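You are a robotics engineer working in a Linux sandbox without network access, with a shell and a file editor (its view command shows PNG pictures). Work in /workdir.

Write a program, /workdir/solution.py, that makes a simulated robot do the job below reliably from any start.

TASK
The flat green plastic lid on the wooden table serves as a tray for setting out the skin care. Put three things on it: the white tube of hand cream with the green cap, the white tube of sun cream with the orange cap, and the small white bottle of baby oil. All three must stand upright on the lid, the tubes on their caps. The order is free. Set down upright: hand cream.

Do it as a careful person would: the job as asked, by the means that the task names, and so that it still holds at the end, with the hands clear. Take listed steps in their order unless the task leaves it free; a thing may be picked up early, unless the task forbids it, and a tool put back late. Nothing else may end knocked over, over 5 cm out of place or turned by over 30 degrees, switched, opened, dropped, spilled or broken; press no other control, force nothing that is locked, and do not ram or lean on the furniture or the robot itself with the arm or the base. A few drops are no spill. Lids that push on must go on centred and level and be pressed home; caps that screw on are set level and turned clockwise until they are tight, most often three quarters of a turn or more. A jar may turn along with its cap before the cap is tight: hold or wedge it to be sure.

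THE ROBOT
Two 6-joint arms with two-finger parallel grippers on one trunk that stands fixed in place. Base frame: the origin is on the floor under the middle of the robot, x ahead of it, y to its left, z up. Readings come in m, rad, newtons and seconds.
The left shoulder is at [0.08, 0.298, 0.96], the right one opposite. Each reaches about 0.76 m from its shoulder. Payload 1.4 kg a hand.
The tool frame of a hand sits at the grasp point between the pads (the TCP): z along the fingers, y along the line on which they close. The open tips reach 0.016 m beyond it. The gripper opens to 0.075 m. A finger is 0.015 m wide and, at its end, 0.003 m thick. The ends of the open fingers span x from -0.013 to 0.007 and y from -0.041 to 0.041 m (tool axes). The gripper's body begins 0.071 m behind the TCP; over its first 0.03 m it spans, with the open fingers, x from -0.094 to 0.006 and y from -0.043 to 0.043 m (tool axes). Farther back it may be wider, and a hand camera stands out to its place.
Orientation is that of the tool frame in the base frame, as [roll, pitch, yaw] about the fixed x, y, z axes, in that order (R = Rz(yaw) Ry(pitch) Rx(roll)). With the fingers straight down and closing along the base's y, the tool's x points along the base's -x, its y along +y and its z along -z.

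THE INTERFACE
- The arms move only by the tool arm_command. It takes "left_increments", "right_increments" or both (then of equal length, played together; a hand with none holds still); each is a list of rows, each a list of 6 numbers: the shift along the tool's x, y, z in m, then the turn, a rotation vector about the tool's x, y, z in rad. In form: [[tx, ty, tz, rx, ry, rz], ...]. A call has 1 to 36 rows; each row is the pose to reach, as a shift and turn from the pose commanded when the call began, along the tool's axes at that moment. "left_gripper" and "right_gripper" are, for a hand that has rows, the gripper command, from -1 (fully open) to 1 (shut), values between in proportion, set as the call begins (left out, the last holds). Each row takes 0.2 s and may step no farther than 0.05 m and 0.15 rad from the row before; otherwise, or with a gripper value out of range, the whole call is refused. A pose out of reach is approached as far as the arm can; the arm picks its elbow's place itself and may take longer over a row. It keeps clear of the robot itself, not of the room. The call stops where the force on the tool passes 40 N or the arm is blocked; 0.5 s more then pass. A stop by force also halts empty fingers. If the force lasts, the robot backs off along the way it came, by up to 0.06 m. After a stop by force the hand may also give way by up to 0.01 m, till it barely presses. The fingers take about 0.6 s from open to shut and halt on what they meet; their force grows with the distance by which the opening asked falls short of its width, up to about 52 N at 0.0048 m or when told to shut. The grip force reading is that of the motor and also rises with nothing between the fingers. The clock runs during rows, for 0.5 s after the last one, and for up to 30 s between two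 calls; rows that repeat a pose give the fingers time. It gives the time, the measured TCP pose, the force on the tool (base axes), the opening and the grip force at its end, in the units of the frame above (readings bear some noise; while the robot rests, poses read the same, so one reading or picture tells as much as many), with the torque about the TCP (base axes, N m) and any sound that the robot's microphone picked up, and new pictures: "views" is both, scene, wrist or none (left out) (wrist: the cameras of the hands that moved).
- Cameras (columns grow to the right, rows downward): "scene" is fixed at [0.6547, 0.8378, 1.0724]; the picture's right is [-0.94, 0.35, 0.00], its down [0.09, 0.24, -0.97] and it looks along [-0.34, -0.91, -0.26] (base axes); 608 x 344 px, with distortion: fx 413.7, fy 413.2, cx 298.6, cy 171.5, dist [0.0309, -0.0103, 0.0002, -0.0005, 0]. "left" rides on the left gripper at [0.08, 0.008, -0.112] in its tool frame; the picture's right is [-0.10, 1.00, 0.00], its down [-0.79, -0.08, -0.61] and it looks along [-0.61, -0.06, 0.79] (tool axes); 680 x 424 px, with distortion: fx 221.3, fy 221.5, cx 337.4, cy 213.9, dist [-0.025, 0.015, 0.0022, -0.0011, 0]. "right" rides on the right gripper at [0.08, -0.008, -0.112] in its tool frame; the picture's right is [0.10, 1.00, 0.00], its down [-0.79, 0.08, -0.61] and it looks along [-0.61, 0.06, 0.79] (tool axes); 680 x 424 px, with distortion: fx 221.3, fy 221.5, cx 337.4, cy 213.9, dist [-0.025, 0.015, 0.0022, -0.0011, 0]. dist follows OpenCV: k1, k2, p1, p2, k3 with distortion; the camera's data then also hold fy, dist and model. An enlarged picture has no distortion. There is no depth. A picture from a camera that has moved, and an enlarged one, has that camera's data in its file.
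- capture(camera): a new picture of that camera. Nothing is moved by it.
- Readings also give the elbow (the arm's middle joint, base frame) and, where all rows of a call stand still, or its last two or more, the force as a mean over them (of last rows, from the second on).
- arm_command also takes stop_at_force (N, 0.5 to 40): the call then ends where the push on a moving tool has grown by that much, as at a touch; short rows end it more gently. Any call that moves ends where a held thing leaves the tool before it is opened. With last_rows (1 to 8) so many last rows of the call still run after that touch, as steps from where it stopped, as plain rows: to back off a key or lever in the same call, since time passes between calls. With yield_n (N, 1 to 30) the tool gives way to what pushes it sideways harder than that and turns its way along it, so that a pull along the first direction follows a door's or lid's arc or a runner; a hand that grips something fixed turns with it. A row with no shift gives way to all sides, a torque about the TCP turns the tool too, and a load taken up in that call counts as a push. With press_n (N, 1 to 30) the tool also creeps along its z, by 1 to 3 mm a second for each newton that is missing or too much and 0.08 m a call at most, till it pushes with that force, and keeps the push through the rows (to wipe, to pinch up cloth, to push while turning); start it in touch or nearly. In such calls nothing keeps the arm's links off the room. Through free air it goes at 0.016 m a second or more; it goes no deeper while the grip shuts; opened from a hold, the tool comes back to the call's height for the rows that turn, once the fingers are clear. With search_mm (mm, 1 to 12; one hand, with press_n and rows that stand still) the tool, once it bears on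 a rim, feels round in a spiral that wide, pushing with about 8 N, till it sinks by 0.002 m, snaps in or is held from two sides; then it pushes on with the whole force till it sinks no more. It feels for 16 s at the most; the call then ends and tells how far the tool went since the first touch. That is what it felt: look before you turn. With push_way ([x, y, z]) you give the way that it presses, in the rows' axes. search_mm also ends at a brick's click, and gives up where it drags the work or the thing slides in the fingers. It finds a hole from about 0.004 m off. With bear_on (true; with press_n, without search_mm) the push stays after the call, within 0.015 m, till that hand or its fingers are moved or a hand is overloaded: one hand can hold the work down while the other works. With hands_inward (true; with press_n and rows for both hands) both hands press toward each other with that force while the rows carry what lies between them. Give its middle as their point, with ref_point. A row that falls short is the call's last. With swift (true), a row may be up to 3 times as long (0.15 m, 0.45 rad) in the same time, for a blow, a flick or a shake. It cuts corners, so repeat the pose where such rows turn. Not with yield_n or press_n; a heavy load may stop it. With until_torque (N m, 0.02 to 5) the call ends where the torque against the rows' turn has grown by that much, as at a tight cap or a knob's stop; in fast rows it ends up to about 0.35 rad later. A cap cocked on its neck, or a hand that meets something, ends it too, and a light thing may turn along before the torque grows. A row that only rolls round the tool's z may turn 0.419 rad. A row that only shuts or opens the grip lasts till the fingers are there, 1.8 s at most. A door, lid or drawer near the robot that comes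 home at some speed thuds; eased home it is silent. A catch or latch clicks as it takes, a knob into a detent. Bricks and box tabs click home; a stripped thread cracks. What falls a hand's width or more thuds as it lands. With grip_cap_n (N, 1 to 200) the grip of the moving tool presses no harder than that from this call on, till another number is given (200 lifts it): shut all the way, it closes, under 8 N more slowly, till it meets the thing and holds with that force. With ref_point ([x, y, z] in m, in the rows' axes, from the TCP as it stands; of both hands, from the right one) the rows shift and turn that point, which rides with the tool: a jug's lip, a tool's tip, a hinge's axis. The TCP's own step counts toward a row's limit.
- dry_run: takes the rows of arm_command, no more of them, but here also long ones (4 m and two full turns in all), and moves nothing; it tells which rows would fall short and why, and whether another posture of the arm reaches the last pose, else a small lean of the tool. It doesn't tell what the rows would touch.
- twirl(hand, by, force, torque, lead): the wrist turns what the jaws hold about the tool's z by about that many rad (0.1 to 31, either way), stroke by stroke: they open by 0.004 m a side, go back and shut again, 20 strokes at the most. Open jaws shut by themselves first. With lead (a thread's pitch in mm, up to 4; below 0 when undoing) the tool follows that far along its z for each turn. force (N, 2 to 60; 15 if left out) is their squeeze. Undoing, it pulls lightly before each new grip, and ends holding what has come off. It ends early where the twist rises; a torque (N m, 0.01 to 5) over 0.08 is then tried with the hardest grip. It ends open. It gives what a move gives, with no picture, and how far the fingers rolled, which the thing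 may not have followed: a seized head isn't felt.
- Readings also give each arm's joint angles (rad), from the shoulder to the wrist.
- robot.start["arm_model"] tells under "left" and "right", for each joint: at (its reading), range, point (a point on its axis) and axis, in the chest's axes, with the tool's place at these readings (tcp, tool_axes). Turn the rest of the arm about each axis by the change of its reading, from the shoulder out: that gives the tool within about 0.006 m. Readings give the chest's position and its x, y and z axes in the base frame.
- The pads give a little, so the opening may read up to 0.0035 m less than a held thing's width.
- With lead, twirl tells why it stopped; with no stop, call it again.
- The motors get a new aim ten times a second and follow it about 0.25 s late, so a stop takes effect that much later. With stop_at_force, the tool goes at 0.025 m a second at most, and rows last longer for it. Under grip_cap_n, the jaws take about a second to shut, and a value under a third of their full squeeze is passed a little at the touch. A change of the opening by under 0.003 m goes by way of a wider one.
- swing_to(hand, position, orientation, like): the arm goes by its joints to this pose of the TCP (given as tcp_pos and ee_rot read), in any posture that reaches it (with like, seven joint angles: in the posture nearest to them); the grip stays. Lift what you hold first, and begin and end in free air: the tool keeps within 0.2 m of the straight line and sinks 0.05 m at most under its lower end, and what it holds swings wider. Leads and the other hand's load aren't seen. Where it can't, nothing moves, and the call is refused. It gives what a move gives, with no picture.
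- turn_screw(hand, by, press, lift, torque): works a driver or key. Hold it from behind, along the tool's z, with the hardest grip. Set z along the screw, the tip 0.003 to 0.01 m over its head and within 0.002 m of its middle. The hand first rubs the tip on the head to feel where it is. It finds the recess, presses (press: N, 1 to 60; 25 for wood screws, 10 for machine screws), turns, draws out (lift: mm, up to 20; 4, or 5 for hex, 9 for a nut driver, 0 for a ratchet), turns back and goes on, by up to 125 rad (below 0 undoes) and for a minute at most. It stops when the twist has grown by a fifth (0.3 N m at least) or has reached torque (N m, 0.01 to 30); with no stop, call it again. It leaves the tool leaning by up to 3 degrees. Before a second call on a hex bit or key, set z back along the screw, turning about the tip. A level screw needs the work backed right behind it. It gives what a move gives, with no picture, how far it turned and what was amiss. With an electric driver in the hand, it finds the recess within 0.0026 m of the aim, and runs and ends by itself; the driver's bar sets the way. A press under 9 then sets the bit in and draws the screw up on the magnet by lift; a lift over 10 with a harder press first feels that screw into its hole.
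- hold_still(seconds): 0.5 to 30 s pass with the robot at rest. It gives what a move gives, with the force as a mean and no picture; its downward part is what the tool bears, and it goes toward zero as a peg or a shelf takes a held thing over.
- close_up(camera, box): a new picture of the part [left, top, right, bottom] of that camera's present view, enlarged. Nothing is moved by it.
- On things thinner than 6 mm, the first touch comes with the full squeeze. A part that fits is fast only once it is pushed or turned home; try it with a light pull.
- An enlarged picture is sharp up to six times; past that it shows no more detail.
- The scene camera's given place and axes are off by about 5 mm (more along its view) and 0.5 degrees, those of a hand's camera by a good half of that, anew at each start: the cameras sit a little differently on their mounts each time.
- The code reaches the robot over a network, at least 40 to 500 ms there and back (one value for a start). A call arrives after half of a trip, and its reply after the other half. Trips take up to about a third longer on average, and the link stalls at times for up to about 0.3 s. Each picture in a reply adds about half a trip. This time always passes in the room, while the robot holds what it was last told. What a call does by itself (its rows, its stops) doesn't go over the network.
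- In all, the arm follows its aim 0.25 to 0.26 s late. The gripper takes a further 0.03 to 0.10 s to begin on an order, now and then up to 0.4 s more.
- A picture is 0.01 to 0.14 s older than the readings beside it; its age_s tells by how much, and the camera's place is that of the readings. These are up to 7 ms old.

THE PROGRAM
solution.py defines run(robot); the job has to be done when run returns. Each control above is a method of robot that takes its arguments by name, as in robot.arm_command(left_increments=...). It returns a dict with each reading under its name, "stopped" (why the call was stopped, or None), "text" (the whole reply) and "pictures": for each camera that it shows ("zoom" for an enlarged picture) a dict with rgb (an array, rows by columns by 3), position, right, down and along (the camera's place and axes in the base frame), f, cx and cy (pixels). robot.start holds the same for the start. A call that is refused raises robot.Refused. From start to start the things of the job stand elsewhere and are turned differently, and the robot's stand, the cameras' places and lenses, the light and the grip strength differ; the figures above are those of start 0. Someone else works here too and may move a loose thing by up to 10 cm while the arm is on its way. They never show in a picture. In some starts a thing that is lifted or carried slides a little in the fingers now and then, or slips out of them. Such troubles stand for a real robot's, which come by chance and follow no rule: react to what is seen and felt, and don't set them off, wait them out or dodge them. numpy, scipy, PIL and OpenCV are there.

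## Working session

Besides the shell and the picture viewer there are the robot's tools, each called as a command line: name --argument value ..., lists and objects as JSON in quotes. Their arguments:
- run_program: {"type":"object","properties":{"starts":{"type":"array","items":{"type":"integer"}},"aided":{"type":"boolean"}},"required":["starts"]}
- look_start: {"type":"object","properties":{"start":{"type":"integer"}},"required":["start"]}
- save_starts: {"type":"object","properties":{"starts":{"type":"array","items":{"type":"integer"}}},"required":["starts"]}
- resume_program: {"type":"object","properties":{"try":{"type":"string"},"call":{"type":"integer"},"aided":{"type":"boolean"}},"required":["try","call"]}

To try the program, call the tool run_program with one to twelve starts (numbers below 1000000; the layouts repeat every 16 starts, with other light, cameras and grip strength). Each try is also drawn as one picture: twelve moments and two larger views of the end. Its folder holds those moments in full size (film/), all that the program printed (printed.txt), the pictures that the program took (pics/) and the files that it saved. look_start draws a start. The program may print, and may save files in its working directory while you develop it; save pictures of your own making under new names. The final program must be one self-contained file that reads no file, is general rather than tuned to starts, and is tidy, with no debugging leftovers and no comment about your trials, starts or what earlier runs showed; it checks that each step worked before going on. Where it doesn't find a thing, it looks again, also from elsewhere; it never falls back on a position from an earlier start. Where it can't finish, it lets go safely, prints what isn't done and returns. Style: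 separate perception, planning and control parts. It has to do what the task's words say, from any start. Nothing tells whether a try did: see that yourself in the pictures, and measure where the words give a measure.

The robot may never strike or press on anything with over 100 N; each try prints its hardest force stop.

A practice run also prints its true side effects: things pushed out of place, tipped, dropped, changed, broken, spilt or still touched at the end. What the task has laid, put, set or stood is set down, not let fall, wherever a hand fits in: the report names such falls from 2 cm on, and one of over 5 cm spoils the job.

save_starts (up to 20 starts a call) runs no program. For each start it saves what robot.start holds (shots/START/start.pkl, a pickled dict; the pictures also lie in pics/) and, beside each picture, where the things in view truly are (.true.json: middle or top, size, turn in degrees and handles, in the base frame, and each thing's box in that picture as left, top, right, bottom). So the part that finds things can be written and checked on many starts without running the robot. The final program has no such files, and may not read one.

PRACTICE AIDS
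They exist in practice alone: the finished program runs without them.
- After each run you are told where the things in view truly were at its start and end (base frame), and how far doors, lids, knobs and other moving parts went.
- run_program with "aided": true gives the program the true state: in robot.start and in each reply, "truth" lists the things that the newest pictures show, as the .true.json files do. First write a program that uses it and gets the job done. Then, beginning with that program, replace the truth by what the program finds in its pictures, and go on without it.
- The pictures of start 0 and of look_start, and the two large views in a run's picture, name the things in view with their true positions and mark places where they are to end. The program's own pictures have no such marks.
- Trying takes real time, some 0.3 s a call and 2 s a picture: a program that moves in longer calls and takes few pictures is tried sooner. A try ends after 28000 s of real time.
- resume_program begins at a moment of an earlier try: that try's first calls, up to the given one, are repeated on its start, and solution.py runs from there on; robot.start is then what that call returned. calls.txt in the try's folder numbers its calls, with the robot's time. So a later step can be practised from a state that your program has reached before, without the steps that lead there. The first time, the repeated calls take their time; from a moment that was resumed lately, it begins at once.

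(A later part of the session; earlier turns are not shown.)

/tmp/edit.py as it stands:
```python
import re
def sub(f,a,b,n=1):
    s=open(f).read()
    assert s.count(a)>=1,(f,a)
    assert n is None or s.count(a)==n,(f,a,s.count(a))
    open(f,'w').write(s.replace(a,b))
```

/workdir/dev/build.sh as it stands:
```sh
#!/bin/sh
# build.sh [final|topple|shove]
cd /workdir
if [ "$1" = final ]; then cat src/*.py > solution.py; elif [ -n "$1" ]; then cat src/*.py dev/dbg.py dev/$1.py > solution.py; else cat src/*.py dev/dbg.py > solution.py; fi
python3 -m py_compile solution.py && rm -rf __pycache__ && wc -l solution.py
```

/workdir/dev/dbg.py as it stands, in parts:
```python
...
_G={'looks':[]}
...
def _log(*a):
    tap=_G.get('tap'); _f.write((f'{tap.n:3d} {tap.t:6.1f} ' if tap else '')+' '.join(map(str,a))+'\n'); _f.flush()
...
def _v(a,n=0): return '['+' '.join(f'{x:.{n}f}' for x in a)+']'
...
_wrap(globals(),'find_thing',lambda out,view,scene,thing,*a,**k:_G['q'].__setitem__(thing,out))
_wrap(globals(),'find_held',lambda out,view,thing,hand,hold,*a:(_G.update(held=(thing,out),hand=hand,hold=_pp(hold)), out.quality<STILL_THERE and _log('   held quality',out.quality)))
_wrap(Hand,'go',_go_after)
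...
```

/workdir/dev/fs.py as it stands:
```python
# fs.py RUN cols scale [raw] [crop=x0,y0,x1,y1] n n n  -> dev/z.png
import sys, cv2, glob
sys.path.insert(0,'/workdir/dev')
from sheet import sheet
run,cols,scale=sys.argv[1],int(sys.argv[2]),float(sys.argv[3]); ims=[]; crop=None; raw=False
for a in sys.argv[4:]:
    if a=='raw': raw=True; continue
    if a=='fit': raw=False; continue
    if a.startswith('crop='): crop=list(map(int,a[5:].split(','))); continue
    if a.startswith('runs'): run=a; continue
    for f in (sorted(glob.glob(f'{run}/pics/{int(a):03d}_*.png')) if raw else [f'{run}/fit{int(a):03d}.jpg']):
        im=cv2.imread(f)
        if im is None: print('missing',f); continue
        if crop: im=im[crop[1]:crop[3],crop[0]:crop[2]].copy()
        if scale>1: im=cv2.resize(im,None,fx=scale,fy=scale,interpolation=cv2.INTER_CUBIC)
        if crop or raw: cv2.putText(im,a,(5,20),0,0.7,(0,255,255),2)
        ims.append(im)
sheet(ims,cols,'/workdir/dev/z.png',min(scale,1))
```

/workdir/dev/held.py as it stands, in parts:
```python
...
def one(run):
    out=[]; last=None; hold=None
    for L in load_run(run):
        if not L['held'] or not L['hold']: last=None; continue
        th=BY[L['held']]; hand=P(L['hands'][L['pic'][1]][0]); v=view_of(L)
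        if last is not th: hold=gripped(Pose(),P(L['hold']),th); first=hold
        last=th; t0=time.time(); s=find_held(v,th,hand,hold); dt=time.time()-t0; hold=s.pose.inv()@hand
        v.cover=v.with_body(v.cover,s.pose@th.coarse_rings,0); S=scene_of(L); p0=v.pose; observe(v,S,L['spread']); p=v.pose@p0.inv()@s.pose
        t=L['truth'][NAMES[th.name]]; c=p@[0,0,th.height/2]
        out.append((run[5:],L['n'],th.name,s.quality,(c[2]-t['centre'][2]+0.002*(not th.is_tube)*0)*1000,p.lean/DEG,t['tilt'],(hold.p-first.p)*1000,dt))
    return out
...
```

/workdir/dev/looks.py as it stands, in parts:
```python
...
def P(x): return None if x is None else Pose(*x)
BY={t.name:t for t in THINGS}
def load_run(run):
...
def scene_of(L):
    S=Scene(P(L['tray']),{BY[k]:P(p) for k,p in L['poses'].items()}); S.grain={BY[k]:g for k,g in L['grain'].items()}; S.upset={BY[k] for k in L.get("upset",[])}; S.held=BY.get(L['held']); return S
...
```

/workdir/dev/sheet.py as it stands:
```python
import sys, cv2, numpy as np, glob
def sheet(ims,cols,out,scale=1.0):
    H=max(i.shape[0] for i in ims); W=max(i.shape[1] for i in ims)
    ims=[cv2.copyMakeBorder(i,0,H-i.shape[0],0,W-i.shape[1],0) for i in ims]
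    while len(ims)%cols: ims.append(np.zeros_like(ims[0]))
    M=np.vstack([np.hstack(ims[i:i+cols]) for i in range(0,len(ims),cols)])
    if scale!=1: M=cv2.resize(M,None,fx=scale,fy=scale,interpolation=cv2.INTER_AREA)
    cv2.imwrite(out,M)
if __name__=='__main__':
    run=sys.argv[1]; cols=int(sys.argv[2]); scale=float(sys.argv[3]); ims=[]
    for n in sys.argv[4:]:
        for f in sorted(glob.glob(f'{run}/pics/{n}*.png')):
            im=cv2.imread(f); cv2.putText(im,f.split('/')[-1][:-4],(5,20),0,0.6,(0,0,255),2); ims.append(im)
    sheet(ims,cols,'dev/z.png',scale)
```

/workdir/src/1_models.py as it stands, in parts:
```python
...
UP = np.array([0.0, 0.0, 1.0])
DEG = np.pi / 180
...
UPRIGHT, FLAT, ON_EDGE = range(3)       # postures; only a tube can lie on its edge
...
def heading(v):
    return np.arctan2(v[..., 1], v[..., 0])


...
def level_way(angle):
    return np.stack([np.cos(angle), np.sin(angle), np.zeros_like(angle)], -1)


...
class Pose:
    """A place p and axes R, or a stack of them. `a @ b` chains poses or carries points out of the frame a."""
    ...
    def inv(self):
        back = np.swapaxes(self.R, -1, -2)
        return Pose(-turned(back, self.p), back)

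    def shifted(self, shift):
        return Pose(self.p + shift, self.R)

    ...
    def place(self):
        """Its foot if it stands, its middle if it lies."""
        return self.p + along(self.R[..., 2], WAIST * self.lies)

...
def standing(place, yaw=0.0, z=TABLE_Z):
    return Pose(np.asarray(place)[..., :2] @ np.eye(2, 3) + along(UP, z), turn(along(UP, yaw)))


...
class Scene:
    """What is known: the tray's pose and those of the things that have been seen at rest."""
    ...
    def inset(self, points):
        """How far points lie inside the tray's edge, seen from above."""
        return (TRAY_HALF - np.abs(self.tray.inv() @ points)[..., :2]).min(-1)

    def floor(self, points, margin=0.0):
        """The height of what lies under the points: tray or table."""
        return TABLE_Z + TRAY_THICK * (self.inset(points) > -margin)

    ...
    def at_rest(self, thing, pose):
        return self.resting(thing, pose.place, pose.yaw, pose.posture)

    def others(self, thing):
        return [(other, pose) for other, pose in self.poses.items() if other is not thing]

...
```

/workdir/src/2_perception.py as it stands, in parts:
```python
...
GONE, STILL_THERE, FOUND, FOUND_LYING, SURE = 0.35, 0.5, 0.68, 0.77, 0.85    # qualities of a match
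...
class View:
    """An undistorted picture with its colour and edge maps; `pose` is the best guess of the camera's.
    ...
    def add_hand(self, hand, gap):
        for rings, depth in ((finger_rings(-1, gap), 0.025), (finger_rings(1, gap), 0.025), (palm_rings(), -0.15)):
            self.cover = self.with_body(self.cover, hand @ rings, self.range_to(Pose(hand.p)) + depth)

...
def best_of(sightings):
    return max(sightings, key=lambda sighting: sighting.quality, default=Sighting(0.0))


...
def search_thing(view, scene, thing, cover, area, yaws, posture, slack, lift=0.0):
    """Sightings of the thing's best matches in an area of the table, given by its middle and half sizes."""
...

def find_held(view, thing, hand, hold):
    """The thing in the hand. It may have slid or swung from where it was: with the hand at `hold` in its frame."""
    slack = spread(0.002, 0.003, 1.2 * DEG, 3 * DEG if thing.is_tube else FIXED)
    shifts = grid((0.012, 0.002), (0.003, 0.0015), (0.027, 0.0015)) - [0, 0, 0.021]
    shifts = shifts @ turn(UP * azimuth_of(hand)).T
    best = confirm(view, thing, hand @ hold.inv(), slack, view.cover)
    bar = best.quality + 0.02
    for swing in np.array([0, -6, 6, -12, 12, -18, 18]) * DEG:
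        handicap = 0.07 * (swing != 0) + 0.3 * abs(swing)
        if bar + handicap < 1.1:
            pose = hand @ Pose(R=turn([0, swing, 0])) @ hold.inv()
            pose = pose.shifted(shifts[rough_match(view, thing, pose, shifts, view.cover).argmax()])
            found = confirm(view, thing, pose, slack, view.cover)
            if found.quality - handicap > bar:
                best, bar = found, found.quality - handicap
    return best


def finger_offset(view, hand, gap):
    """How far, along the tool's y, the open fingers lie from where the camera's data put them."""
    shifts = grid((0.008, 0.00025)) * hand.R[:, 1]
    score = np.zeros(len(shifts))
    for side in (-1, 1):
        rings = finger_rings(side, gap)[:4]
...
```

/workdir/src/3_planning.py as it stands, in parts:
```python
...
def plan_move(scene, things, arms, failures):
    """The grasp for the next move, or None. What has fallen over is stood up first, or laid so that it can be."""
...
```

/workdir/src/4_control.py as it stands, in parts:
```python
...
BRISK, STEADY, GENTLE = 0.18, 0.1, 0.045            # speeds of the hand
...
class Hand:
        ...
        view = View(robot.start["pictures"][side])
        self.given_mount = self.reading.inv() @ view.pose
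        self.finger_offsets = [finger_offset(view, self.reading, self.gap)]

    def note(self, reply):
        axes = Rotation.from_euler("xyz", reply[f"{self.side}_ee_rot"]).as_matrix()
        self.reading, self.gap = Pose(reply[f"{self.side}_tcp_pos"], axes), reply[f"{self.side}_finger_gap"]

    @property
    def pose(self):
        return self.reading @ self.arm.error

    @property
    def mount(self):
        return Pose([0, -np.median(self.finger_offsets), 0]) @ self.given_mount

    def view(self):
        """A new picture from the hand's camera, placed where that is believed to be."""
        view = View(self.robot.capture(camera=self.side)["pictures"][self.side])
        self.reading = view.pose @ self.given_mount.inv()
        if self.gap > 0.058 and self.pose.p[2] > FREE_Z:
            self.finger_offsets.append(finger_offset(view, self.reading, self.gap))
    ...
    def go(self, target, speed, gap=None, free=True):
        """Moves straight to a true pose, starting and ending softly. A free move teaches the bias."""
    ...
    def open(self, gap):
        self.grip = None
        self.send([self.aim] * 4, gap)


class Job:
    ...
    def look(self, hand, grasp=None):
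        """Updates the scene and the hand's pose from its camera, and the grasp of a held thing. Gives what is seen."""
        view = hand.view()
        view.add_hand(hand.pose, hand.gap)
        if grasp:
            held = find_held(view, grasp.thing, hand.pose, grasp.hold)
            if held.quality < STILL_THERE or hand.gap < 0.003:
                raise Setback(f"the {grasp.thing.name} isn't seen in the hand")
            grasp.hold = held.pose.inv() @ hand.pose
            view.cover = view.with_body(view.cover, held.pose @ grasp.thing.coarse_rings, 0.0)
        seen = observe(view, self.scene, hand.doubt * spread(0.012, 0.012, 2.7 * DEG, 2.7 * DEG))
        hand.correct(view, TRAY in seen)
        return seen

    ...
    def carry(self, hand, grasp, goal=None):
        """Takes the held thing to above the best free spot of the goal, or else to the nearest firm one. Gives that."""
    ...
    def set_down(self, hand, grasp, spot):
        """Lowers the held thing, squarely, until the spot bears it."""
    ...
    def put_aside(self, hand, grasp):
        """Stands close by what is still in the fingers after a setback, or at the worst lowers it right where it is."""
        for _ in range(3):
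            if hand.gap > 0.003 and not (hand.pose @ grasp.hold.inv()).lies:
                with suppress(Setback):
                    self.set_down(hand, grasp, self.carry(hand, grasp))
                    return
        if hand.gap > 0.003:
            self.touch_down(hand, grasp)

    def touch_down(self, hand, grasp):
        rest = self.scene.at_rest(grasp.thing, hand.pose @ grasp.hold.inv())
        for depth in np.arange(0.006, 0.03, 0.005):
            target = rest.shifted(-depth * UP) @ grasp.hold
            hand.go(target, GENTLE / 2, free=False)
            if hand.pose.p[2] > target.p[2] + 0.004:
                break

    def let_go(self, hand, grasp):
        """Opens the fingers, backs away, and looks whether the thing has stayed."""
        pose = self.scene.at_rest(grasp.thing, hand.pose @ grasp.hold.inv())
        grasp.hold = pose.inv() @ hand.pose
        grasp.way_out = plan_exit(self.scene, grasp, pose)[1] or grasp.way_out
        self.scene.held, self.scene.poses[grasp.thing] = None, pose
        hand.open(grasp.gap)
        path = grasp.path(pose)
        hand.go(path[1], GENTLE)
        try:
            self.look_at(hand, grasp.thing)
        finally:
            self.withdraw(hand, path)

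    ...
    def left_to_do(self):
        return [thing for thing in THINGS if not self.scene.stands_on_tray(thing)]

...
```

View /workdir/dev/z.png

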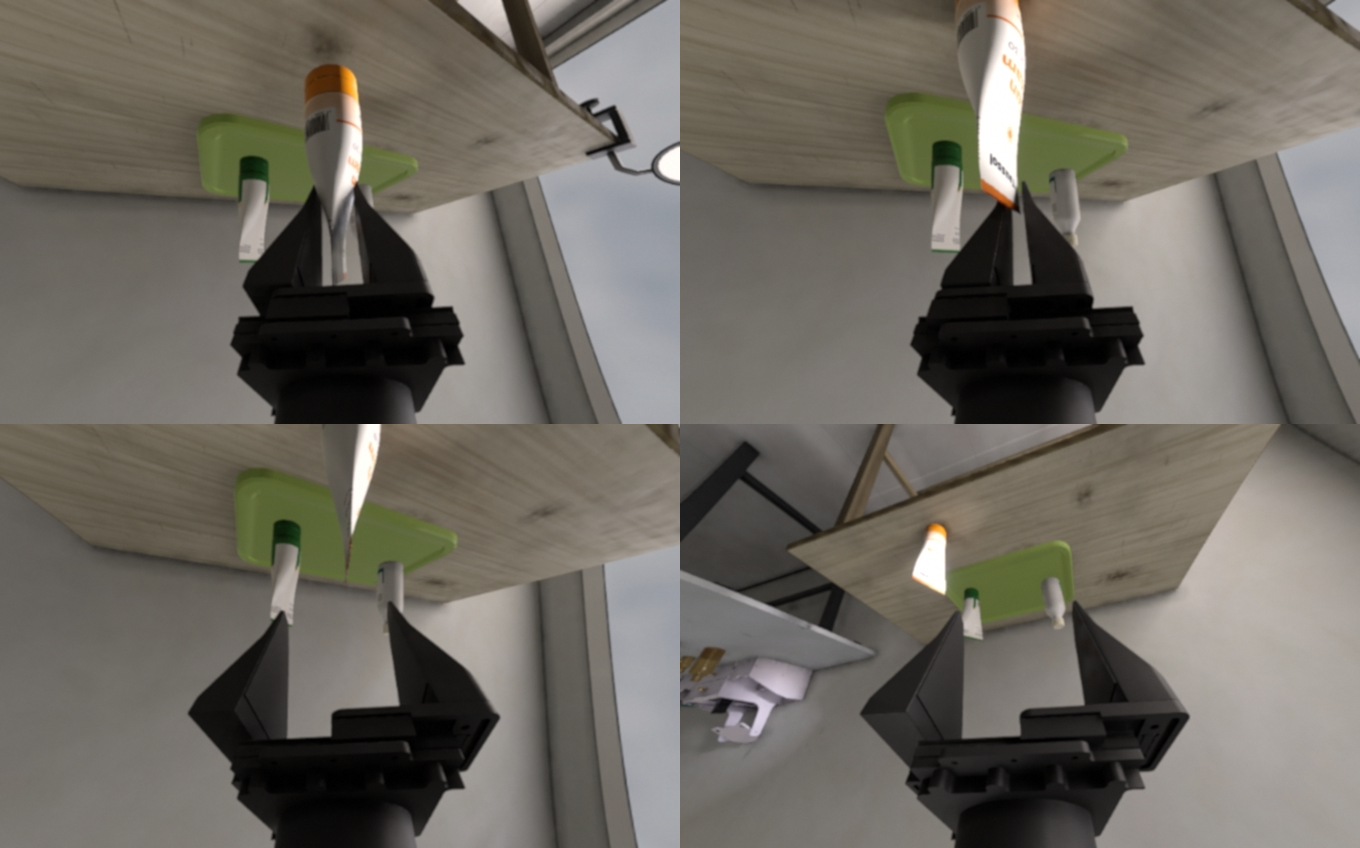

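```bash
cd /workdir; python3 - <<'E'
exec(open('/tmp/edit.py').read())
f='src/2_perception.py'
sub(f,'''def find_held(view, thing, hand, hold):
    """The thing in the hand. It may have slid or swung from where it was: with the hand at `hold` in its frame."""
''','''def find_held(view, scene, thing, hand, hold):
    """The thing that had the hand at `hold` in its frame. It may have slid or swung since, or landed close by."""
''')
sub(f,'''                best, bar = found, found.quality - handicap
    return best
''','''                best, bar = found, found.quality - handicap
    if best.quality < FOUND:
        pose = hand @ hold.inv()
        yaws = pose.yaw + np.array([-20, 0, 20] if thing.is_tube else [0]) * DEG
        landed = best_of(search_thing(view, scene, thing, view.cover, (pose.place, (0.045, 0.045)), yaws, UPRIGHT, slack, 0.003))
        if landed.quality > best.quality + 0.15:
            return landed
    return best
''')
f='src/4_control.py'
sub(f,'''            held = find_held(view, grasp.thing, hand.pose, grasp.hold)
            if held.quality < STILL_THERE or hand.gap < 0.003:
''','''            held = find_held(view, self.scene, grasp.thing, hand.pose, grasp.hold)
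            if held.quality < STILL_THERE or hand.is_empty:
''')
sub(f,'''    @property
    def mount(self):''','''    @property
    def is_empty(self):
        return self.gap < 0.003

    @property
    def mount(self):''')
sub(f,'''            if hand.gap > 0.003 and not (hand.pose @ grasp.hold.inv()).lies:
                with suppress(Setback):
                    self.set_down(hand, grasp, self.carry(hand, grasp))
                    return
        if hand.gap > 0.003:
            self.touch_down(hand, grasp)

    def touch_down(self, hand, grasp):
        rest = self.scene.at_rest(grasp.thing, hand.pose @ grasp.hold.inv())
        for depth in np.arange(0.006, 0.03, 0.005):
            target = rest.shifted(-depth * UP) @ grasp.hold
            hand.go(target, GENTLE / 2, free=False)
            if hand.pose.p[2] > target.p[2] + 0.004:
                break
''','''            if not hand.is_empty and not (hand.pose @ grasp.hold.inv()).lies:
                with suppress(Setback):
                    spot = self.carry(hand, grasp)
                    pose = hand.pose @ grasp.hold.inv()
                    if pose.p[2] > spot.p[2] + 0.007 or pose.lean > 4 * DEG:
                        self.set_down(hand, grasp, spot)
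                    return
        if not hand.is_empty:
            self.touch_down(hand, grasp)

    def touch_down(self, hand, grasp):
        """Goes down in short steps till the hand stays behind, as it does once the thing is borne."""
        pose = hand.pose @ grasp.hold.inv()
        rest = self.scene.at_rest(grasp.thing, pose)
        for height in np.r_[np.arange(pose.place[2] - rest.place[2] - 0.008, 0.008, -0.008), -np.arange(0.006, 0.03, 0.005)]:
            target = rest.shifted(height * UP) @ grasp.hold
            hand.go(target, GENTLE / 2, free=False)
            if hand.pose.p[2] > target.p[2] + (0.009 if height > 0 else 0.004):
                break
''')
sub(f,'''        """Opens the fingers, backs away, and looks whether the thing has stayed."""
''','''        """Opens the fingers (empty ones but little), backs away, and looks whether the thing has stayed."""
        grasp.gap = 0.015 if hand.is_empty else grasp.gap
''')
sub('dev/dbg.py','lambda out,view,thing,hand,hold,*a','lambda out,view,scene,thing,hand,hold,*a')
sub('dev/held.py','s=find_held(v,th,hand,hold)','s=find_held(v,scene_of(L),th,hand,hold)')
E
dev/build.sh; cat dev/load.py | head -12
cat > dev/h1.py <<'E'
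exec(open('/workdir/dev/looks.py').read())
run='runs/016_start47'; D=pickle.load(open(f'{run}/looks.pkl','rb'))
L=[L for L in load_run(run) if L['n']==97][0]; th=BY[L['held']]; hand0=P(L['hands']['left'][0]); hold=P(L['hold'])
def rd(r): return Pose(r['left_tcp_pos'],Rotation.from_euler('xyz',r['left_ee_rot']).as_matrix())
err=rd(D['log'][96]).inv()@hand0; hand=rd(D['log'][98])@err; mount=hand0.inv()@P(L['cam'])
pic=dict(L['pic'][2]); pic['rgb']=cv2.imread(f'{run}/pics/123_left.png')[:,:,::-1]
v=View(pic); v.pose=hand@mount; v.add_hand(hand,0.0079); t0=time.time()
s=find_held(v,scene_of(L),th,hand,hold); print(s.quality,s.seen,s.pose.p,s.pose.yaw/DEG,s.pose.lean/DEG,time.time()-t0)
E
export OMP_NUM_THREADS=1 OPENBLAS_NUM_THREADS=1; timeout 100 python3 dev/h1.py; timeout 500 python3 dev/held.py 'runs/016*'
```

```text
1620 solution.py
import glob, pickle, json, sys, time
for _f in sorted(glob.glob('/workdir/src/*.py')): exec(compile(open(_f).read(),_f,'exec'))
sys.path.insert(0,'/workdir/dev')
from sheet import sheet
np.set_printoptions(precision=1,suppress=True,linewidth=200)
K6=np.r_[[1000]*3,[57.3]*3]
NAMES={'hand cream':'hand cream tube','sun cream':'sun cream tube','baby oil':'baby oil bottle'}
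def true_scene(things):
    d={t['name']:t for t in things}; S=Scene()
    if 'green box lid' in d: t=d['green box lid']; S.tray=standing(t['centre'],(t['yaw']+90)*DEG)
    for th in THINGS:
        t=d.get(NAMES[th.name])
0.5099779223659148 0.8346456692913385 [0.4 0.  0.8] 47.49075539029581 0.4665634610304474 0.6898038387298584
cream 77 q [76.2 84.7 92.6] dz [-9.  -2.4  2.6  5.9  6.8] dlean [0.5 1.3 3.8] t 0.28
oil 38 q [55.  71.7 85.2] dz [-4.9 -2.7 -1.3  1.2  1.9] dlean [0.7 1.7 6.6] t 0.36
016_start36 57 hand cream q0.85 dz6 lean1.3 true1 [ 2.3 -0.1 -3.1]
016_start36 59 hand cream q0.89 dz6 lean0.3 true1 [ 2.3  0.1 -3.1]
016_start37 25 hand cream q0.88 dz6 lean0.2 true1 [-1.6  1.1 -3.3]
016_start37 27 hand cream q0.87 dz7 lean0.5 true1 [-1.9  1.  -3.6]
016_start38 19 baby oil q0.90 dz0 lean5.3 true1 [8.  2.8 2.6]
016_start38 26 baby oil q0.93 dz-1 lean1.0 true7 [8.1 2.7 2.4]
016_start38 30 baby oil q0.97 dz-2 lean0.4 true7 [7.7 2.6 2.5]
016_start38 91 hand cream q0.85 dz1 lean0.2 true4 [-2.9  0.1 -2.6]
016_start39 85 sun cream q0.96 dz6 lean4.4 true4 [ 4.2 -0.4 -6.4]
016_start39 87 sun cream q1.01 dz5 lean0.5 true1 [ 4.3 -0.1 -6.3]
016_start42 48 sun cream q1.03 dz6 lean0.7 true1 [ 5.8 -0.4 -6.7]
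016_start42 54 sun cream q1.06 dz6 lean0.5 true0 [ 5.3 -0.2 -6.4]
016_start42 56 sun cream q1.05 dz5 lean0.5 true0 [ 4.9 -0.2 -6. ]
016_start43 79 hand cream q0.79 dz-9 lean0.3 true2 [ 3.8 -3.7 46.1]
016_start43 81 hand cream q0.76 dz-8 lean0.5 true3 [ 3.2 -3.7 45.8]
016_start43 102 hand cream q0.89 dz7 lean0.5 true0 [-10.4   0.6  -4.6]
016_start46 57 hand cream q0.89 dz6 lean0.2 true0 [ 1.9  1.  -3.9]
016_start47 49 baby oil q0.55 dz-5 lean1.1 true1 [-0.3 -1.8  2.5]
016_start47 51 baby oil q0.55 dz-5 lean0.3 true1 [-0.5 -1.6  2.6]
016_start47 77 hand cream q1.00 dz5 lean0.3 true1 [ 2.4  0.9 -5.5]
016_start47 124 sun cream q0.96 dz6 lean1.0 true0 [-1.8 -0.9 31.3]
016_start47 126 sun cream q0.97 dz7 lean0.1 true1 [-1.8 -0.9 31. ]
```

```bash
cd /workdir; cat > dev/shove.py <<'E'


# ---------------------------------------------------------------- DEV ONLY: stale beliefs, as if someone had moved a thing
_next=Job.next_grasp
def _next2(job):
    S=job.scene
    if 'rng' not in _G: _G['rng']=np.random.default_rng(int(job.robot.start['pictures']['scene']['rgb'].sum())); _G['left']=[3,2,1]
    rng=_G['rng']; todo=[t for t in job.left_to_do() if t in S.poses]
    if len(todo) not in _G['left'] or len(S.poses)<3: return _next(job)
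    _G['left'].remove(len(todo)); kind=rng.choice(['target','target','other','tray'])
    for _ in range(200):
        d=level_way(rng.uniform(-np.pi,np.pi))*rng.uniform(0.02,0.1)
        if kind=='tray':
            new=standing(S.tray.p+d,heading(S.tray.R[:,0])+rng.uniform(-15,15)*DEG); T=Scene(new)
            if all(T.inset(S.poses[t].p)<-0.04 for t in todo) and new.p[0]<0.72:
                for t in S.poses:
                    if t not in todo: S.poses[t]=new@S.tray.inv()@S.poses[t]
                S.tray=new; _log('SHOVE tray',_v(d*1000)); break
        else:
            th=rng.choice(todo if kind=='target' else list(S.poses)); p=S.poses[th].p+d
            if all(np.linalg.norm((p-q.p)[:2])>0.07 for _,q in S.others(th)) and (S.inset(p)<-0.03 if th in todo else S.inset(p)>0.04) and p[0]>0.36:
                S.poses[th]=standing(p,S.poses[th].yaw+rng.uniform(-30,30)*DEG,S.floor(p)); _log('SHOVE',kind,th.name,_v(d*1000))
                if kind=='target': return plan_move(S,[th],{h.arm:h.pose for h in job.hands},job.failures) or _next(job)
                break
    return _next(job)
Job.next_grasp=_next2
E
dev/build.sh shove
```

```text
1646 solution.py
```

run_program --starts '[48,49,50,51,52,53,54,55]' --aided true

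```text
start 48: the program ran to its end; ended at 268 s after 120 calls; force stops 0; side effects: none; picture: runs/017_start48/film.png
truly, at the start (base frame, m): hand cream tube middle [0.489, -0.029, 0.822], turned -13.0 degrees; green box lid middle [0.6, 0.228, 0.759], turned -90.0 degrees; sun cream tube middle [0.358, 0.105, 0.822], turned 57.0 degrees; baby oil bottle middle [0.346, 0.356, 0.818], turned -167.0 degrees; lid middle [0.346, 0.356, 0.879], turned -167.0 degrees; clamp light button middle [0.253, 0.573, 0.846], slid to -0.0 (shut 0.0, open 0.003)
truly, at the end (base frame, m): hand cream tube middle [0.604, 0.12, 0.835], turned -10.0 degrees; green box lid middle [0.6, 0.228, 0.759], turned -90.0 degrees; sun cream tube middle [0.624, 0.233, 0.835], turned -1.0 degrees; baby oil bottle middle [0.604, 0.333, 0.832], turned -151.0 degrees; lid middle [0.604, 0.333, 0.893], turned -151.0 degrees
truly, parts that move: clamp light button slides from 0 (shut) to 3 (open) mm: -0 at the start, -0 to -0 on the way, -0 at the end
Trying again: the hand cream or its neighbours aren't as they were.
Trying again: the sun cream or its neighbours aren't as they were.
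Trying again: the sun cream or its neighbours aren't as they were.
Trying again: the sun cream or its neighbours aren't as they were.
Trying again: the sun cream or its neighbours aren't as they were.
Trying again: the sun cream or its neighbours aren't as they were.
Trying again: the sun cream or its neighbours aren't as they were.

start 49: the program ran to its end; ended at 207 s after 113 calls; force stops 0; side effects: none; picture: runs/017_start49/film.png
truly, at the start (base frame, m): hand cream tube middle [0.539, -0.168, 0.822], turned 155.0 degrees; green box lid middle [0.65, 0.133, 0.759], turned -90.0 degrees; sun cream tube middle [0.459, 0.127, 0.822], turned 167.0 degrees; baby oil bottle middle [0.388, 0.264, 0.818], turned -134.0 degrees; lid middle [0.388, 0.264, 0.879], turned -134.0 degrees; clamp light button middle [0.303, 0.523, 0.846], slid to -0.0 (shut 0.0, open 0.003)
truly, at the end (base frame, m): hand cream tube middle [0.606, 0.031, 0.835], turned -155.0 degrees; green box lid middle [0.65, 0.133, 0.759], turned -90.0 degrees; sun cream tube middle [0.612, 0.129, 0.835], turned 165.0 degrees; baby oil bottle middle [0.653, 0.236, 0.832], turned -122.0 degrees; lid middle [0.653, 0.236, 0.893], turned -122.0 degrees
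truly, parts that move: clamp light button slides from 0 (shut) to 3 (open) mm: -0 at the start, -0 to -0 on the way, -0 at the end
Trying again: the hand cream or its neighbours aren't as they were.
Trying again: the sun cream or its neighbours aren't as they were.
Trying again: the hand cream or its neighbours aren't as they were.

start 50: the program ran to its end; ended at 192 s after 100 calls; force stops 0; side effects: none; picture: runs/017_start50/film.png
truly, at the start (base frame, m): hand cream tube middle [0.639, -0.046, 0.822], turned 99.0 degrees; green box lid middle [0.7, 0.205, 0.759], turned -90.0 degrees; sun cream tube middle [0.459, 0.159, 0.822], turned -69.0 degrees; baby oil bottle middle [0.472, 0.291, 0.818], turned 129.0 degrees; lid middle [0.472, 0.291, 0.879], turned 129.0 degrees; clamp light button middle [0.353, 0.523, 0.846], slid to -0.0 (shut 0.0, open 0.003)
truly, at the end (base frame, m): hand cream tube middle [0.638, 0.1, 0.835], turned 130.0 degrees; green box lid middle [0.7, 0.205, 0.759], turned -90.0 degrees; sun cream tube middle [0.665, 0.205, 0.835], turned -11.0 degrees; baby oil bottle middle [0.66, 0.31, 0.832], turned 131.0 degrees; clamp light button middle [0.353, 0.523, 0.846], slid to -0.0 (shut 0.0, open 0.003); lid middle [0.66, 0.31, 0.893], turned 131.0 degrees
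truly, parts that move: clamp light button slides from 0 (shut) to 3 (open) mm: -0 at the start, -0 to -0 on the way, -0 at the end

start 51: the program ran to its end; ended at 345 s after 131 calls; force stops 0; side effects: none; picture: runs/017_start51/film.png
truly, at the start (base frame, m): hand cream tube middle [0.424, -0.137, 0.822], turned -15.0 degrees; green box lid middle [0.65, 0.113, 0.759], turned -90.0 degrees; sun cream tube middle [0.427, 0.083, 0.822], turned 50.0 degrees; baby oil bottle middle [0.454, 0.3, 0.818], turned 116.0 degrees; lid middle [0.454, 0.3, 0.879], turned 116.0 degrees; clamp light button middle [0.303, 0.523, 0.846], slid to -0.0 (shut 0.0, open 0.003)
truly, at the end (base frame, m): hand cream tube middle [0.584, 0.007, 0.835], turned -30.0 degrees; green box lid middle [0.65, 0.113, 0.759], turned -90.0 degrees; sun cream tube middle [0.639, 0.104, 0.835], turned -11.0 degrees; baby oil bottle middle [0.65, 0.218, 0.832], turned 107.0 degrees; lid middle [0.65, 0.218, 0.893], turned 107.0 degrees
truly, parts that move: clamp light button slides from 0 (shut) to 3 (open) mm: -0 at the start, -0 to -0 on the way, -0 at the end
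Trying again: the baby oil or its neighbours aren't as they were.
Trying again: the hand cream or its neighbours aren't as they were.
Trying again: the hand cream or its neighbours aren't as they were.
Trying again: the hand cream isn't seen where it should be.

start 52: the program ran to its end; ended at 172 s after 105 calls; force stops 0; side effects: none; picture: runs/017_start52/film.png
truly, at the start (base frame, m): hand cream tube middle [0.455, -0.144, 0.822], turned -153.0 degrees; green box lid middle [0.604, 0.07, 0.759], turned -90.0 degrees; sun cream tube middle [0.393, -0.046, 0.822], turned 75.0 degrees; baby oil bottle middle [0.392, 0.04, 0.818], turned -130.0 degrees; lid middle [0.392, 0.04, 0.879], turned -130.0 degrees
truly, at the end (base frame, m): hand cream tube middle [0.615, -0.029, 0.835], turned -157.0 degrees; green box lid middle [0.604, 0.07, 0.759], turned -90.0 degrees; sun cream tube middle [0.558, 0.071, 0.835], turned 43.0 degrees; baby oil bottle middle [0.61, 0.174, 0.832], turned -93.0 degrees; lid middle [0.61, 0.174, 0.893], turned -93.0 degrees
truly, parts that move: clamp light button slides from 0 (shut) to 3 (open) mm: -0 at the start, -0 to -0 on the way, -0 at the end
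Trying again: the sun cream or its neighbours aren't as they were.

start 53: the program ran to its end; ended at 211 s after 109 calls; force stops 0; side effects: none; picture: runs/017_start53/film.png
truly, at the start (base frame, m): hand cream tube middle [0.39, -0.255, 0.822], turned -24.0 degrees; green box lid middle [0.65, -0.071, 0.759], turned -90.0 degrees; sun cream tube middle [0.432, -0.164, 0.822], turned 15.0 degrees; baby oil bottle middle [0.414, 0.021, 0.818], turned -71.0 degrees; lid middle [0.414, 0.021, 0.879], turned -71.0 degrees
truly, at the end (base frame, m): hand cream tube middle [0.657, -0.174, 0.835], turned 12.0 degrees; green box lid middle [0.65, -0.071, 0.759], turned -90.0 degrees; sun cream tube middle [0.635, -0.066, 0.835], turned 25.0 degrees; baby oil bottle middle [0.63, 0.036, 0.832], turned -58.0 degrees
truly, parts that move: clamp light button slides from 0 (shut) to 3 (open) mm: -0 at the start, -0 to -0 on the way, -0 at the end
Trying again: the sun cream or its neighbours aren't as they were.
Trying again: the sun cream or its neighbours aren't as they were.

start 54: the program ran to its end; ended at 200 s after 114 calls; force stops 0; side effects: none; picture: runs/017_start54/film.png
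truly, at the start (base frame, m): hand cream tube middle [0.386, -0.015, 0.822], turned 66.0 degrees; green box lid middle [0.6, 0.232, 0.759], turned -90.0 degrees; sun cream tube middle [0.422, 0.136, 0.822], turned 76.0 degrees; baby oil bottle middle [0.406, 0.411, 0.818], turned -108.0 degrees; lid middle [0.406, 0.411, 0.879], turned -108.0 degrees; clamp light button middle [0.253, 0.623, 0.846], slid to -0.0 (shut 0.0, open 0.003)
truly, at the end (base frame, m): hand cream tube middle [0.585, 0.124, 0.835], turned 148.0 degrees; green box lid middle [0.6, 0.232, 0.759], turned -90.0 degrees; sun cream tube middle [0.604, 0.225, 0.835], turned 165.0 degrees; baby oil bottle middle [0.602, 0.335, 0.832], turned -124.0 degrees; lid middle [0.602, 0.335, 0.893], turned -124.0 degrees
truly, parts that move: clamp light button slides from 0 (shut) to 3 (open) mm: -0 at the start, -0 to -0 on the way, -0 at the end
Trying again: the hand cream or its neighbours aren't as they were.
Trying again: the sun cream or its neighbours aren't as they were.

start 55: the program ran to its end; ended at 183 s after 103 calls; force stops 0; side effects: none; picture: runs/017_start55/film.png
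truly, at the start (base frame, m): hand cream tube middle [0.476, -0.141, 0.822], turned 150.0 degrees; green box lid middle [0.65, 0.027, 0.759], turned -90.0 degrees; sun cream tube middle [0.43, 0.017, 0.822], turned -147.0 degrees; baby oil bottle middle [0.473, 0.105, 0.818], turned 14.0 degrees; lid middle [0.473, 0.105, 0.879], turned 14.0 degrees
truly, at the end (base frame, m): hand cream tube middle [0.631, -0.077, 0.835], turned -166.0 degrees; green box lid middle [0.65, 0.027, 0.759], turned -90.0 degrees; sun cream tube middle [0.588, 0.031, 0.835], turned -151.0 degrees; baby oil bottle middle [0.652, 0.131, 0.832], turned 47.0 degrees
truly, parts that move: clamp light button slides from 0 (shut) to 3 (open) mm: -0 at the start, -0 to -0 on the way, -0 at the end
Trying again: the hand cream or its neighbours aren't as they were.
Trying again: the sun cream or its neighbours aren't as they were.
```

```bash
cd /workdir; grep -h SHOVE runs/017_*/log.txt; grep -A50 "SHOVE.*sun" runs/017_start48/log.txt | cut -c1-170 | head -60
```

```text
  6   14.4 SHOVE target hand cream [-25 -15 0]
 36   62.7 SHOVE other hand cream [9 28 0]
 64  106.7 SHOVE tray [40 -14 0]
  6   15.4 SHOVE target hand cream [-62 2 0]
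 41   79.8 SHOVE target sun cream [27 75 0]
 68  126.3 SHOVE target hand cream [-37 -68 0]
  6   16.0 SHOVE tray [9 46 0]
 33   65.9 SHOVE tray [-20 -8 0]
 62  119.7 SHOVE other hand cream [56 9 0]
  6   17.9 SHOVE target baby oil [-65 50 0]
 39   79.5 SHOVE target hand cream [27 -4 0]
 71  146.0 SHOVE tray [38 81 0]
  6   14.8 SHOVE tray [91 25 0]
 36   63.4 SHOVE target sun cream [36 15 0]
 69  114.3 SHOVE other hand cream [6 -24 0]
  6   16.8 SHOVE target sun cream [-22 50 0]
 38   78.0 SHOVE other sun cream [56 -14 0]
 72  139.8 SHOVE target sun cream [-37 -37 0]
  6   15.3 SHOVE tray [27 32 0]
 38   68.5 SHOVE other sun cream [-32 69 0]
 77  134.4 SHOVE target sun cream [-31 -4 0]
  6   15.1 SHOVE tray [16 -61 0]
 35   64.9 SHOVE target hand cream [-52 -14 0]
 66  119.6 SHOVE target sun cream [19 -69 0]
```

```bash
cd /workdir; grep -B14 -A8 "SETBACK the hand cream isn" runs/017_start51/log.txt | cut -c1-170; echo;  grep -A12 "SHOVE tray" runs/017_start5[0-5]/log.txt | grep -v "  go " | cut -c1-190 | cut -d/ -f2- | head -50
```

```text
 74  149.8 == reach_for hand cream left out(0.05, 0.05) gap0.068
 76  154.6   go l [384 -104 950] az-20 t35 miss[2.5 0.8 2.0 0.1 -0.0 0.1] bias[-0 -2 -1] gap67.8
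 77  154.6 look left tray=1 d[1 1 1 0 -1 0] | hand 0.79/1.0 e[18 546]80 | sun  0.67/1.0/0.70 e[82 37]-4
 78  159.2   go l [403 -103 895] az-25 t50 miss[1.7 -0.5 -3.4 0.2 -0.1 0.3] bias[-1 -1 1] gap67.8
 79  159.2 look left tray=1 d[12 4 11 0 2 -0] | hand 0.79/1.0 e[17 546]80 | sun  0.67/1.0/0.63 e[86 36]-9
 80  164.7   go l [448 -125 845] az-25 t50 miss[0.5 -2.0 5.3 -0.6 -0.4 -0.2] bias[-2 -0 -2] gap67.8
 81  166.0   go l [448 -125 845] az-25 t50 miss[-0.3 -0.4 2.5 0.0 -0.4 -0.0] bias[-2 -0 -3] gap67.8
 82  166.0 look left tray=1 d[2 -0 6 -0 2 -1] | hand 0.75/1.0 e[12 546]80 | sun  0.00/0.4 ? e[86 36]-9
 82  166.0 == take
 83  172.4   shut -> 0.0364
 85  175.7   go l [450 -128 889] az-25 t49 miss[-2.0 3.3 -10.5 1.1 0.7 -0.0] bias[-0 -2 2] gap36.3
 86  177.0   go l [450 -128 889] az-25 t49 miss[-0.3 1.2 -4.2 0.7 0.3 0.1] bias[-0 -3 5] gap36.3
 86  177.0 == carry
 87  177.0    held quality 0.4890880120765305
 87  177.0 SETBACK the hand cream isn't seen in the hand
 87  177.0 == put_aside
 87  177.0 == carry
 88  177.0 look left tray=1 d[-1 0 -0 0 -1 0] | sun  0.63/0.5/0.60 ? e[86 36]-9 || held q0.56 z5 lean0.9 hold[36 19 130] t48 TRUE z34 tilt13
 88  177.0 == let_go
 89  183.3    TRUTH moved hand cream tube [0.426, -0.133, 0.856] -> [0.423, -0.109, 0.822] -28.0 0
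 90  186.1   go l [404 -105 936] az-25 t49 miss[-2.2 0.4 -1.8 0.2 0.2 -0.2] bias[1 -3 5] gap68.2
 91  186.1 look left tray=1 d[-6 1 -4 0 -1 1] | hand 0.29/1.0/0.65 ? - | sun  0.58/1.0/0.59 e[85 36]-9
 91  186.1 SETBACK the hand cream isn't seen where it should be
 92  190.9   go l [390 -98 950] az-25 t35 miss[0.2 -0.7 4.7 -0.7 -0.6 -0.2] bias[1 -3 3] gap68.2
 92  190.9 == survey
 93  193.9   go l [290 195 1090] az-12 t25 miss[-1.9 -0.3 -1.3 0.0 0.4 0.0] bias[2 -2 4] gap74.9
 94  193.9 look left tray=1 d[5 1 -7 0 3 -1] | hand 0.00/0.0/1.08 e[3 -3]4 | sun  0.06/1.0/0.97 e[2 -1]-3 | baby -0.03/0.5/0.68 ? e[35 75]
 95  226.9   go l [300 405 1040] az0 t20 miss[2.3 -1.5 3.0 -0.5 -0.1 0.2] bias[1 -2 2] gap74.9
 96  229.4   go r [290 -195 1090] az34 t25 miss[-0.5 -1.1 -1.5 -0.2 0.3 -0.3] bias[-0 1 1] gap75.1
 97  229.4 look right tray=1 d[10 7 -1 -2 -0 -1] | hand 0.84/1.0/0.81 e[0 -3]4 | sun  1.02/1.0 e[3 2]-3 | baby 0.16/0.7/0.74 e[2 6]
 97  229.4 == reach_for hand cream left out(0.05, 0.05) gap0.068

017_start50/log.txt:  6   16.0 SHOVE tray [9 46 0]
017_start50/log.txt-  6   16.0 == reach_for baby oil left out(0.05, 0.05) gap0.075
017_start50/log.txt- 10   23.1 look left tray=1 d[0 5 3 -1 0 -1] | hand 0.96/0.9 e[-1 3]-5 | sun  1.10/1.0 e[1 4]-2 | baby 0.91/1.0 e[1 3]
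017_start50/log.txt- 12   26.7 look left tray=1 d[-0 -1 2 0 0 0] | hand 0.88/0.6 e[-0 2]-5 | sun  1.01/1.0 e[1 3]-2 | baby 0.86/1.0 e[-0 3]
017_start50/log.txt- 14   31.1 look left tray=1 d[-1 -1 1 0 0 0] | sun  0.87/1.0 e[1 3]-2 | baby 0.80/0.8 e[0 2]
017_start50/log.txt- 14   31.1 == take
017_start50/log.txt- 15   35.8   shut -> 0.0466
--
017_start50/log.txt: 33   65.9 SHOVE tray [-20 -8 0]
017_start50/log.txt- 33   65.9 == reach_for sun cream left out(0.05, 0.05) gap0.068
017_start50/log.txt- 36   69.9 look left tray=1 d[-5 6 -3 1 -1 -5] | hand 0.39/0.6/0.83 e[3 1]2 | sun  0.90/1.0 e[4 -11]5 | baby -0.00/0.4 ? e[-0 0]
017_start50/log.txt- 38   73.8 look left tray=1 d[2 1 2 -0 0 -0] | hand 0.77/1.0 e[2 1]2 | sun  0.96/1.0 e[4 -11]5 | baby 0.00/0.3 ? e[-0 0]
017_start50/log.txt- 41   79.9 look left tray=1 d[-2 4 0 -0 0 0] | hand 0.76/1.0 e[1 2]2 | sun  0.90/0.9 e[5 -11]5
017_start50/log.txt- 43   83.2 look left tray=1 d[-1 2 0 -0 0 -0] | hand 0.80/1.0 e[1 2]2 | sun  0.92/0.9 e[4 -10]5
017_start50/log.txt- 43   83.2 == take
017_start50/log.txt- 44   88.7   shut -> 0.0202
--
017_start51/log.txt: 71  146.0 SHOVE tray [38 81 0]
017_start51/log.txt- 71  146.0 == reach_for hand cream left out(0.05, 0.05) gap0.068
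017_start51/log.txt- 74  149.8 look left tray=1 d[-5 -4 -3 -0 -3 0] | hand 0.82/1.0 e[17 549]85 | sun  0.11/1.0/0.68 e[82 36]86
017_start51/log.txt- 74  149.8 SETBACK the hand cream or its neighbours aren't as they were
017_start51/log.txt- 74  149.8 == reach_for hand cream left out(0.05, 0.05) gap0.068
017_start51/log.txt- 77  154.6 look left tray=1 d[1 1 1 0 -1 0] | hand 0.79/1.0 e[18 546]80 | sun  0.67/1.0/0.70 e[82 37]-4
017_start51/log.txt- 79  159.2 look left tray=1 d[12 4 11 0 2 -0] | hand 0.79/1.0 e[17 546]80 | sun  0.67/1.0/0.63 e[86 36]-9
017_start51/log.txt- 82  166.0 look left tray=1 d[2 -0 6 -0 2 -1] | hand 0.75/1.0 e[12 546]80 | sun  0.00/0.4 ? e[86 36]-9
--
017_start52/log.txt:  6   14.8 SHOVE tray [91 25 0]
017_start52/log.txt-  6   14.8 == reach_for baby oil left out(0.05, 0.05) gap0.075
017_start52/log.txt- 10   21.9 look left tray=1 d[0 1 -2 -1 0 -0] | hand 0.00/0.4 ? e[-1 6]3 | sun  1.08/0.8 e[1 2]0 | baby 1.05/1.0 e[1 2]
017_start52/log.txt- 12   24.9 look left tray=1 d[0 1 1 0 0 -0] | hand 0.00/0.4 ? e[-1 6]3 | sun  1.03/0.6 e[1 1]0 | baby 0.99/1.0 e[1 1]
017_start52/log.txt- 14   28.6 look left tray=1 d[-1 2 2 0 0 0] | sun  0.00/0.3 ? e[1 1]0 | baby 1.02/0.8 e[1 1]
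017_start52/log.txt- 14   28.6 == take
017_start52/log.txt- 15   33.5   shut -> 0.0468
--
017_start54/log.txt:  6   15.3 SHOVE tray [27 32 0]
017_start54/log.txt-  6   15.3 == reach_for baby oil left out(0.05, 0.05) gap0.075
017_start54/log.txt- 10   22.0 look left tray=1 d[1 7 5 2 0 -0] | sun  0.04/0.5 ? e[3 20]9 | baby 0.90/1.0 e[2 7]
017_start54/log.txt- 12   25.1 look left tray=1 d[0 -4 3 0 0 -0] | sun  -0.00/0.4 ? e[3 20]9 | baby 0.88/1.0 e[0 4]
017_start54/log.txt- 14   29.0 look left tray=1 d[-1 -3 1 0 0 -0] | baby 0.95/0.8 e[0 4]
017_start54/log.txt- 17   32.6 look left tray=1 d[-0 -1 0 0 0 0] | baby 0.95/0.8 e[0 3]
017_start54/log.txt- 17   32.6 == take
--
017_start55/log.txt:  6   15.1 SHOVE tray [16 -61 0]
017_start55/log.txt-  6   15.1 == reach_for baby oil left out(0.05, 0.05) gap0.075
017_start55/log.txt- 10   22.5 look left tray=1 d[2 -0 2 -0 2 0] | sun  1.18/0.9 e[1 2]-3 | baby 0.97/1.0 e[0 1]
017_start55/log.txt- 12   26.1 look left tray=1 d[0 0 0 0 0 0] | sun  1.10/0.8 e[1 2]-3 | baby 0.91/1.0 e[0 -0]
017_start55/log.txt- 15   31.3 look left tray=1 d[0 1 0 -0 0 -0] | sun  1.03/0.5 e[1 1]2 | baby 0.79/0.8 e[1 -0]
017_start55/log.txt- 15   31.3 == take
017_start55/log.txt- 16   36.2   shut -> 0.0477
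```

```bash
cd /workdir; grep -A60 "SHOVE tray" runs/017_start48/log.txt | cut -c1-170 | head -42; timeout 60 python3 dev/fs.py runs/017_start51 2 1 74 77 82 87
```

```text
 64  106.7 SHOVE tray [40 -14 0]
 64  106.7 == reach_for sun cream left out(0.05, 0.05) gap0.068
 66  109.8   go l [294 70 950] az41 t35 miss[0.1 0.8 2.5 0.3 -0.6 0.1] bias[1 0 2] gap67.8
 67  109.8 look left tray=1 d[-4 -4 3 6 0 -0] | hand 0.30/0.8/0.86 e[2 2]-9 | sun  0.63/1.0/0.96 e[-1 2]4 | baby 0.77/1.0 e[-1 -0]
 67  109.8 SETBACK the sun cream or its neighbours aren't as they were
 67  109.8 == reach_for sun cream left out(0.05, 0.05) gap0.068
 69  119.0   go l [361 151 950] az-113 t35 miss[1.0 0.6 2.8 -0.1 -0.3 0.4] bias[1 -0 1] gap67.8
 70  119.0 look left tray=0 d[1 -1 2 0 1 0] | sun  0.34/1.0/0.71 e[50 15]24
 70  119.0 SETBACK the sun cream or its neighbours aren't as they were
 70  119.0 == reach_for sun cream left out(0.05, 0.05) gap0.068
 72  122.9   go l [388 169 950] az-93 t35 miss[0.5 -0.1 0.2 0.2 -0.0 -0.4] bias[0 -0 1] gap67.8
 73  122.9 look left tray=0 d[10 -9 -8 0 5 2] | hand 0.07/1.0/0.89 ? e[2 2]-9 | sun  0.66/1.0/1.05 e[45 19]-1
 73  122.9 SETBACK the sun cream or its neighbours aren't as they were
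 73  122.9 == reach_for sun cream left out(0.05, 0.05) gap0.068
 75  132.2   go l [335 52 950] az48 t35 miss[-1.0 -0.3 -0.1 -0.2 -0.4 -0.2] bias[1 0 1] gap67.8
 76  132.2 look left tray=1 d[3 -15 0 4 5 -1] | hand 0.88/0.6 e[2 2]-9 | sun  0.19/1.0/0.91 e[-1 1]4 | baby 0.68/1.0 e[-0 -0]
 76  132.2 SETBACK the sun cream or its neighbours aren't as they were
 76  132.2 == reach_for sun cream left out(0.05, 0.05) gap0.068
 78  140.8   go l [337 156 950] az-92 t35 miss[1.1 1.6 -0.1 0.4 0.3 0.0] bias[0 -1 1] gap67.8
 79  140.8 look left tray=0 d[3 -0 5 0 5 0] | hand 0.07/1.0 ? e[2 2]-9 | sun  0.33/1.0/0.84 e[37 24]-6
 79  140.8 SETBACK the sun cream or its neighbours aren't as they were
 79  140.8 == reach_for sun cream left out(0.05, 0.05) gap0.068
 81  148.2   go l [312 75 950] az29 t35 miss[0.4 -0.2 -0.3 0.2 0.1 -0.2] bias[0 -1 1] gap67.8
 82  148.2 look left tray=1 d[1 -6 -7 4 3 -1] | hand 0.81/0.6 e[2 2]-9 | sun  0.27/1.0/1.11 e[0 1]-1 | baby 0.68/0.7 e[-0 -1]
 82  148.2 SETBACK the sun cream or its neighbours aren't as they were
 82  148.2 == reach_for sun cream left out(0.05, 0.05) gap0.068
 84  151.7   go l [312 70 954] az28 t34 miss[0.3 -0.4 1.8 -0.3 -0.2 0.2] bias[-0 -0 0] gap67.8
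 85  153.3   go l [289 35 951] az48 t30 miss[1.1 0.5 -0.7 0.4 -0.1 -0.0] bias[-1 -1 0] gap67.8
 86  153.3 look left tray=1 d[-1 4 -2 1 -1 1] | hand 0.88/0.7 e[2 2]-4 | sun  0.98/1.0 e[1 -0]4 | baby 0.74/1.0 e[0 -1]
 87  156.3   go l [303 42 895] az53 t30 miss[-1.2 0.3 -1.4 -0.2 0.0 0.1] bias[0 -1 1] gap67.8
 88  156.3 look left tray=1 d[-1 1 -3 0 -0 -0] | hand 0.83/0.5 e[2 2]-4 | sun  1.04/1.0 e[1 -1]4 | baby 0.72/1.0 e[1 -0]
 89  160.1   go l [333 81 845] az53 t30 miss[-1.3 -0.2 0.8 -0.0 0.1 0.2] bias[1 -1 1] gap67.8
 90  160.1 look left tray=1 d[0 -1 0 -0 0 0] | hand 0.88/0.5 e[2 1]-4 | sun  0.96/0.9 e[1 -1]-1 | baby 0.66/0.7/0.66 e[2 0]
 90  160.1 == take
 91  165.6   shut -> 0.022
 93  168.2   go l [331 81 883] az53 t30 miss[0.2 1.1 -1.4 0.1 0.3 0.1] bias[1 -1 2] gap22.0
 93  168.2 == carry
 94  168.2 look left tray=1 d[-0 -0 1 -0 0 -0] | hand 0.88/1.0 e[1 1]66 || held q0.88 z39 lean0.7 hold[-6 0 91] t29 TRUE z38 tilt0
102  181.1   go l [573 206 881] az-10 t29 miss[-1.9 -0.6 -1.3 0.0 0.5 0.0] bias[1 -1 2] gap22.0
103  181.1 look left tray=1 d[0 8 -1 -1 1 -1] | hand 0.13/1.0/0.80 e[-8 -3]-5 | baby 0.07/1.0/0.65 ? - || held q0.95 z34 lean2.2 hold[-5 1 91] t29 TRUE z33 tilt6
105  186.5   go l [598 247 881] az-6 t29 miss[-1.0 -0.2 -1.1 -0.3 0.0 -0.3] bias[2 -1 3] gap22.0
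106  186.5 look left tray=1 d[1 0 3 -0 -0 -0] | hand 0.88/1.0 e[-9 -3]-5 | baby 0.00/0.0/0.68 ? - || held q0.97 z40 lean0.7 hold[-5 1 91] t29 TRUE z35 tilt4
missing runs/017_start51/fit087.jpg[ WARN:0@0.026] global loadsave.cpp:275 findDecoder imread_('runs/017_start51/fit087.jpg'): can't open/read file: check file path/integrity
```

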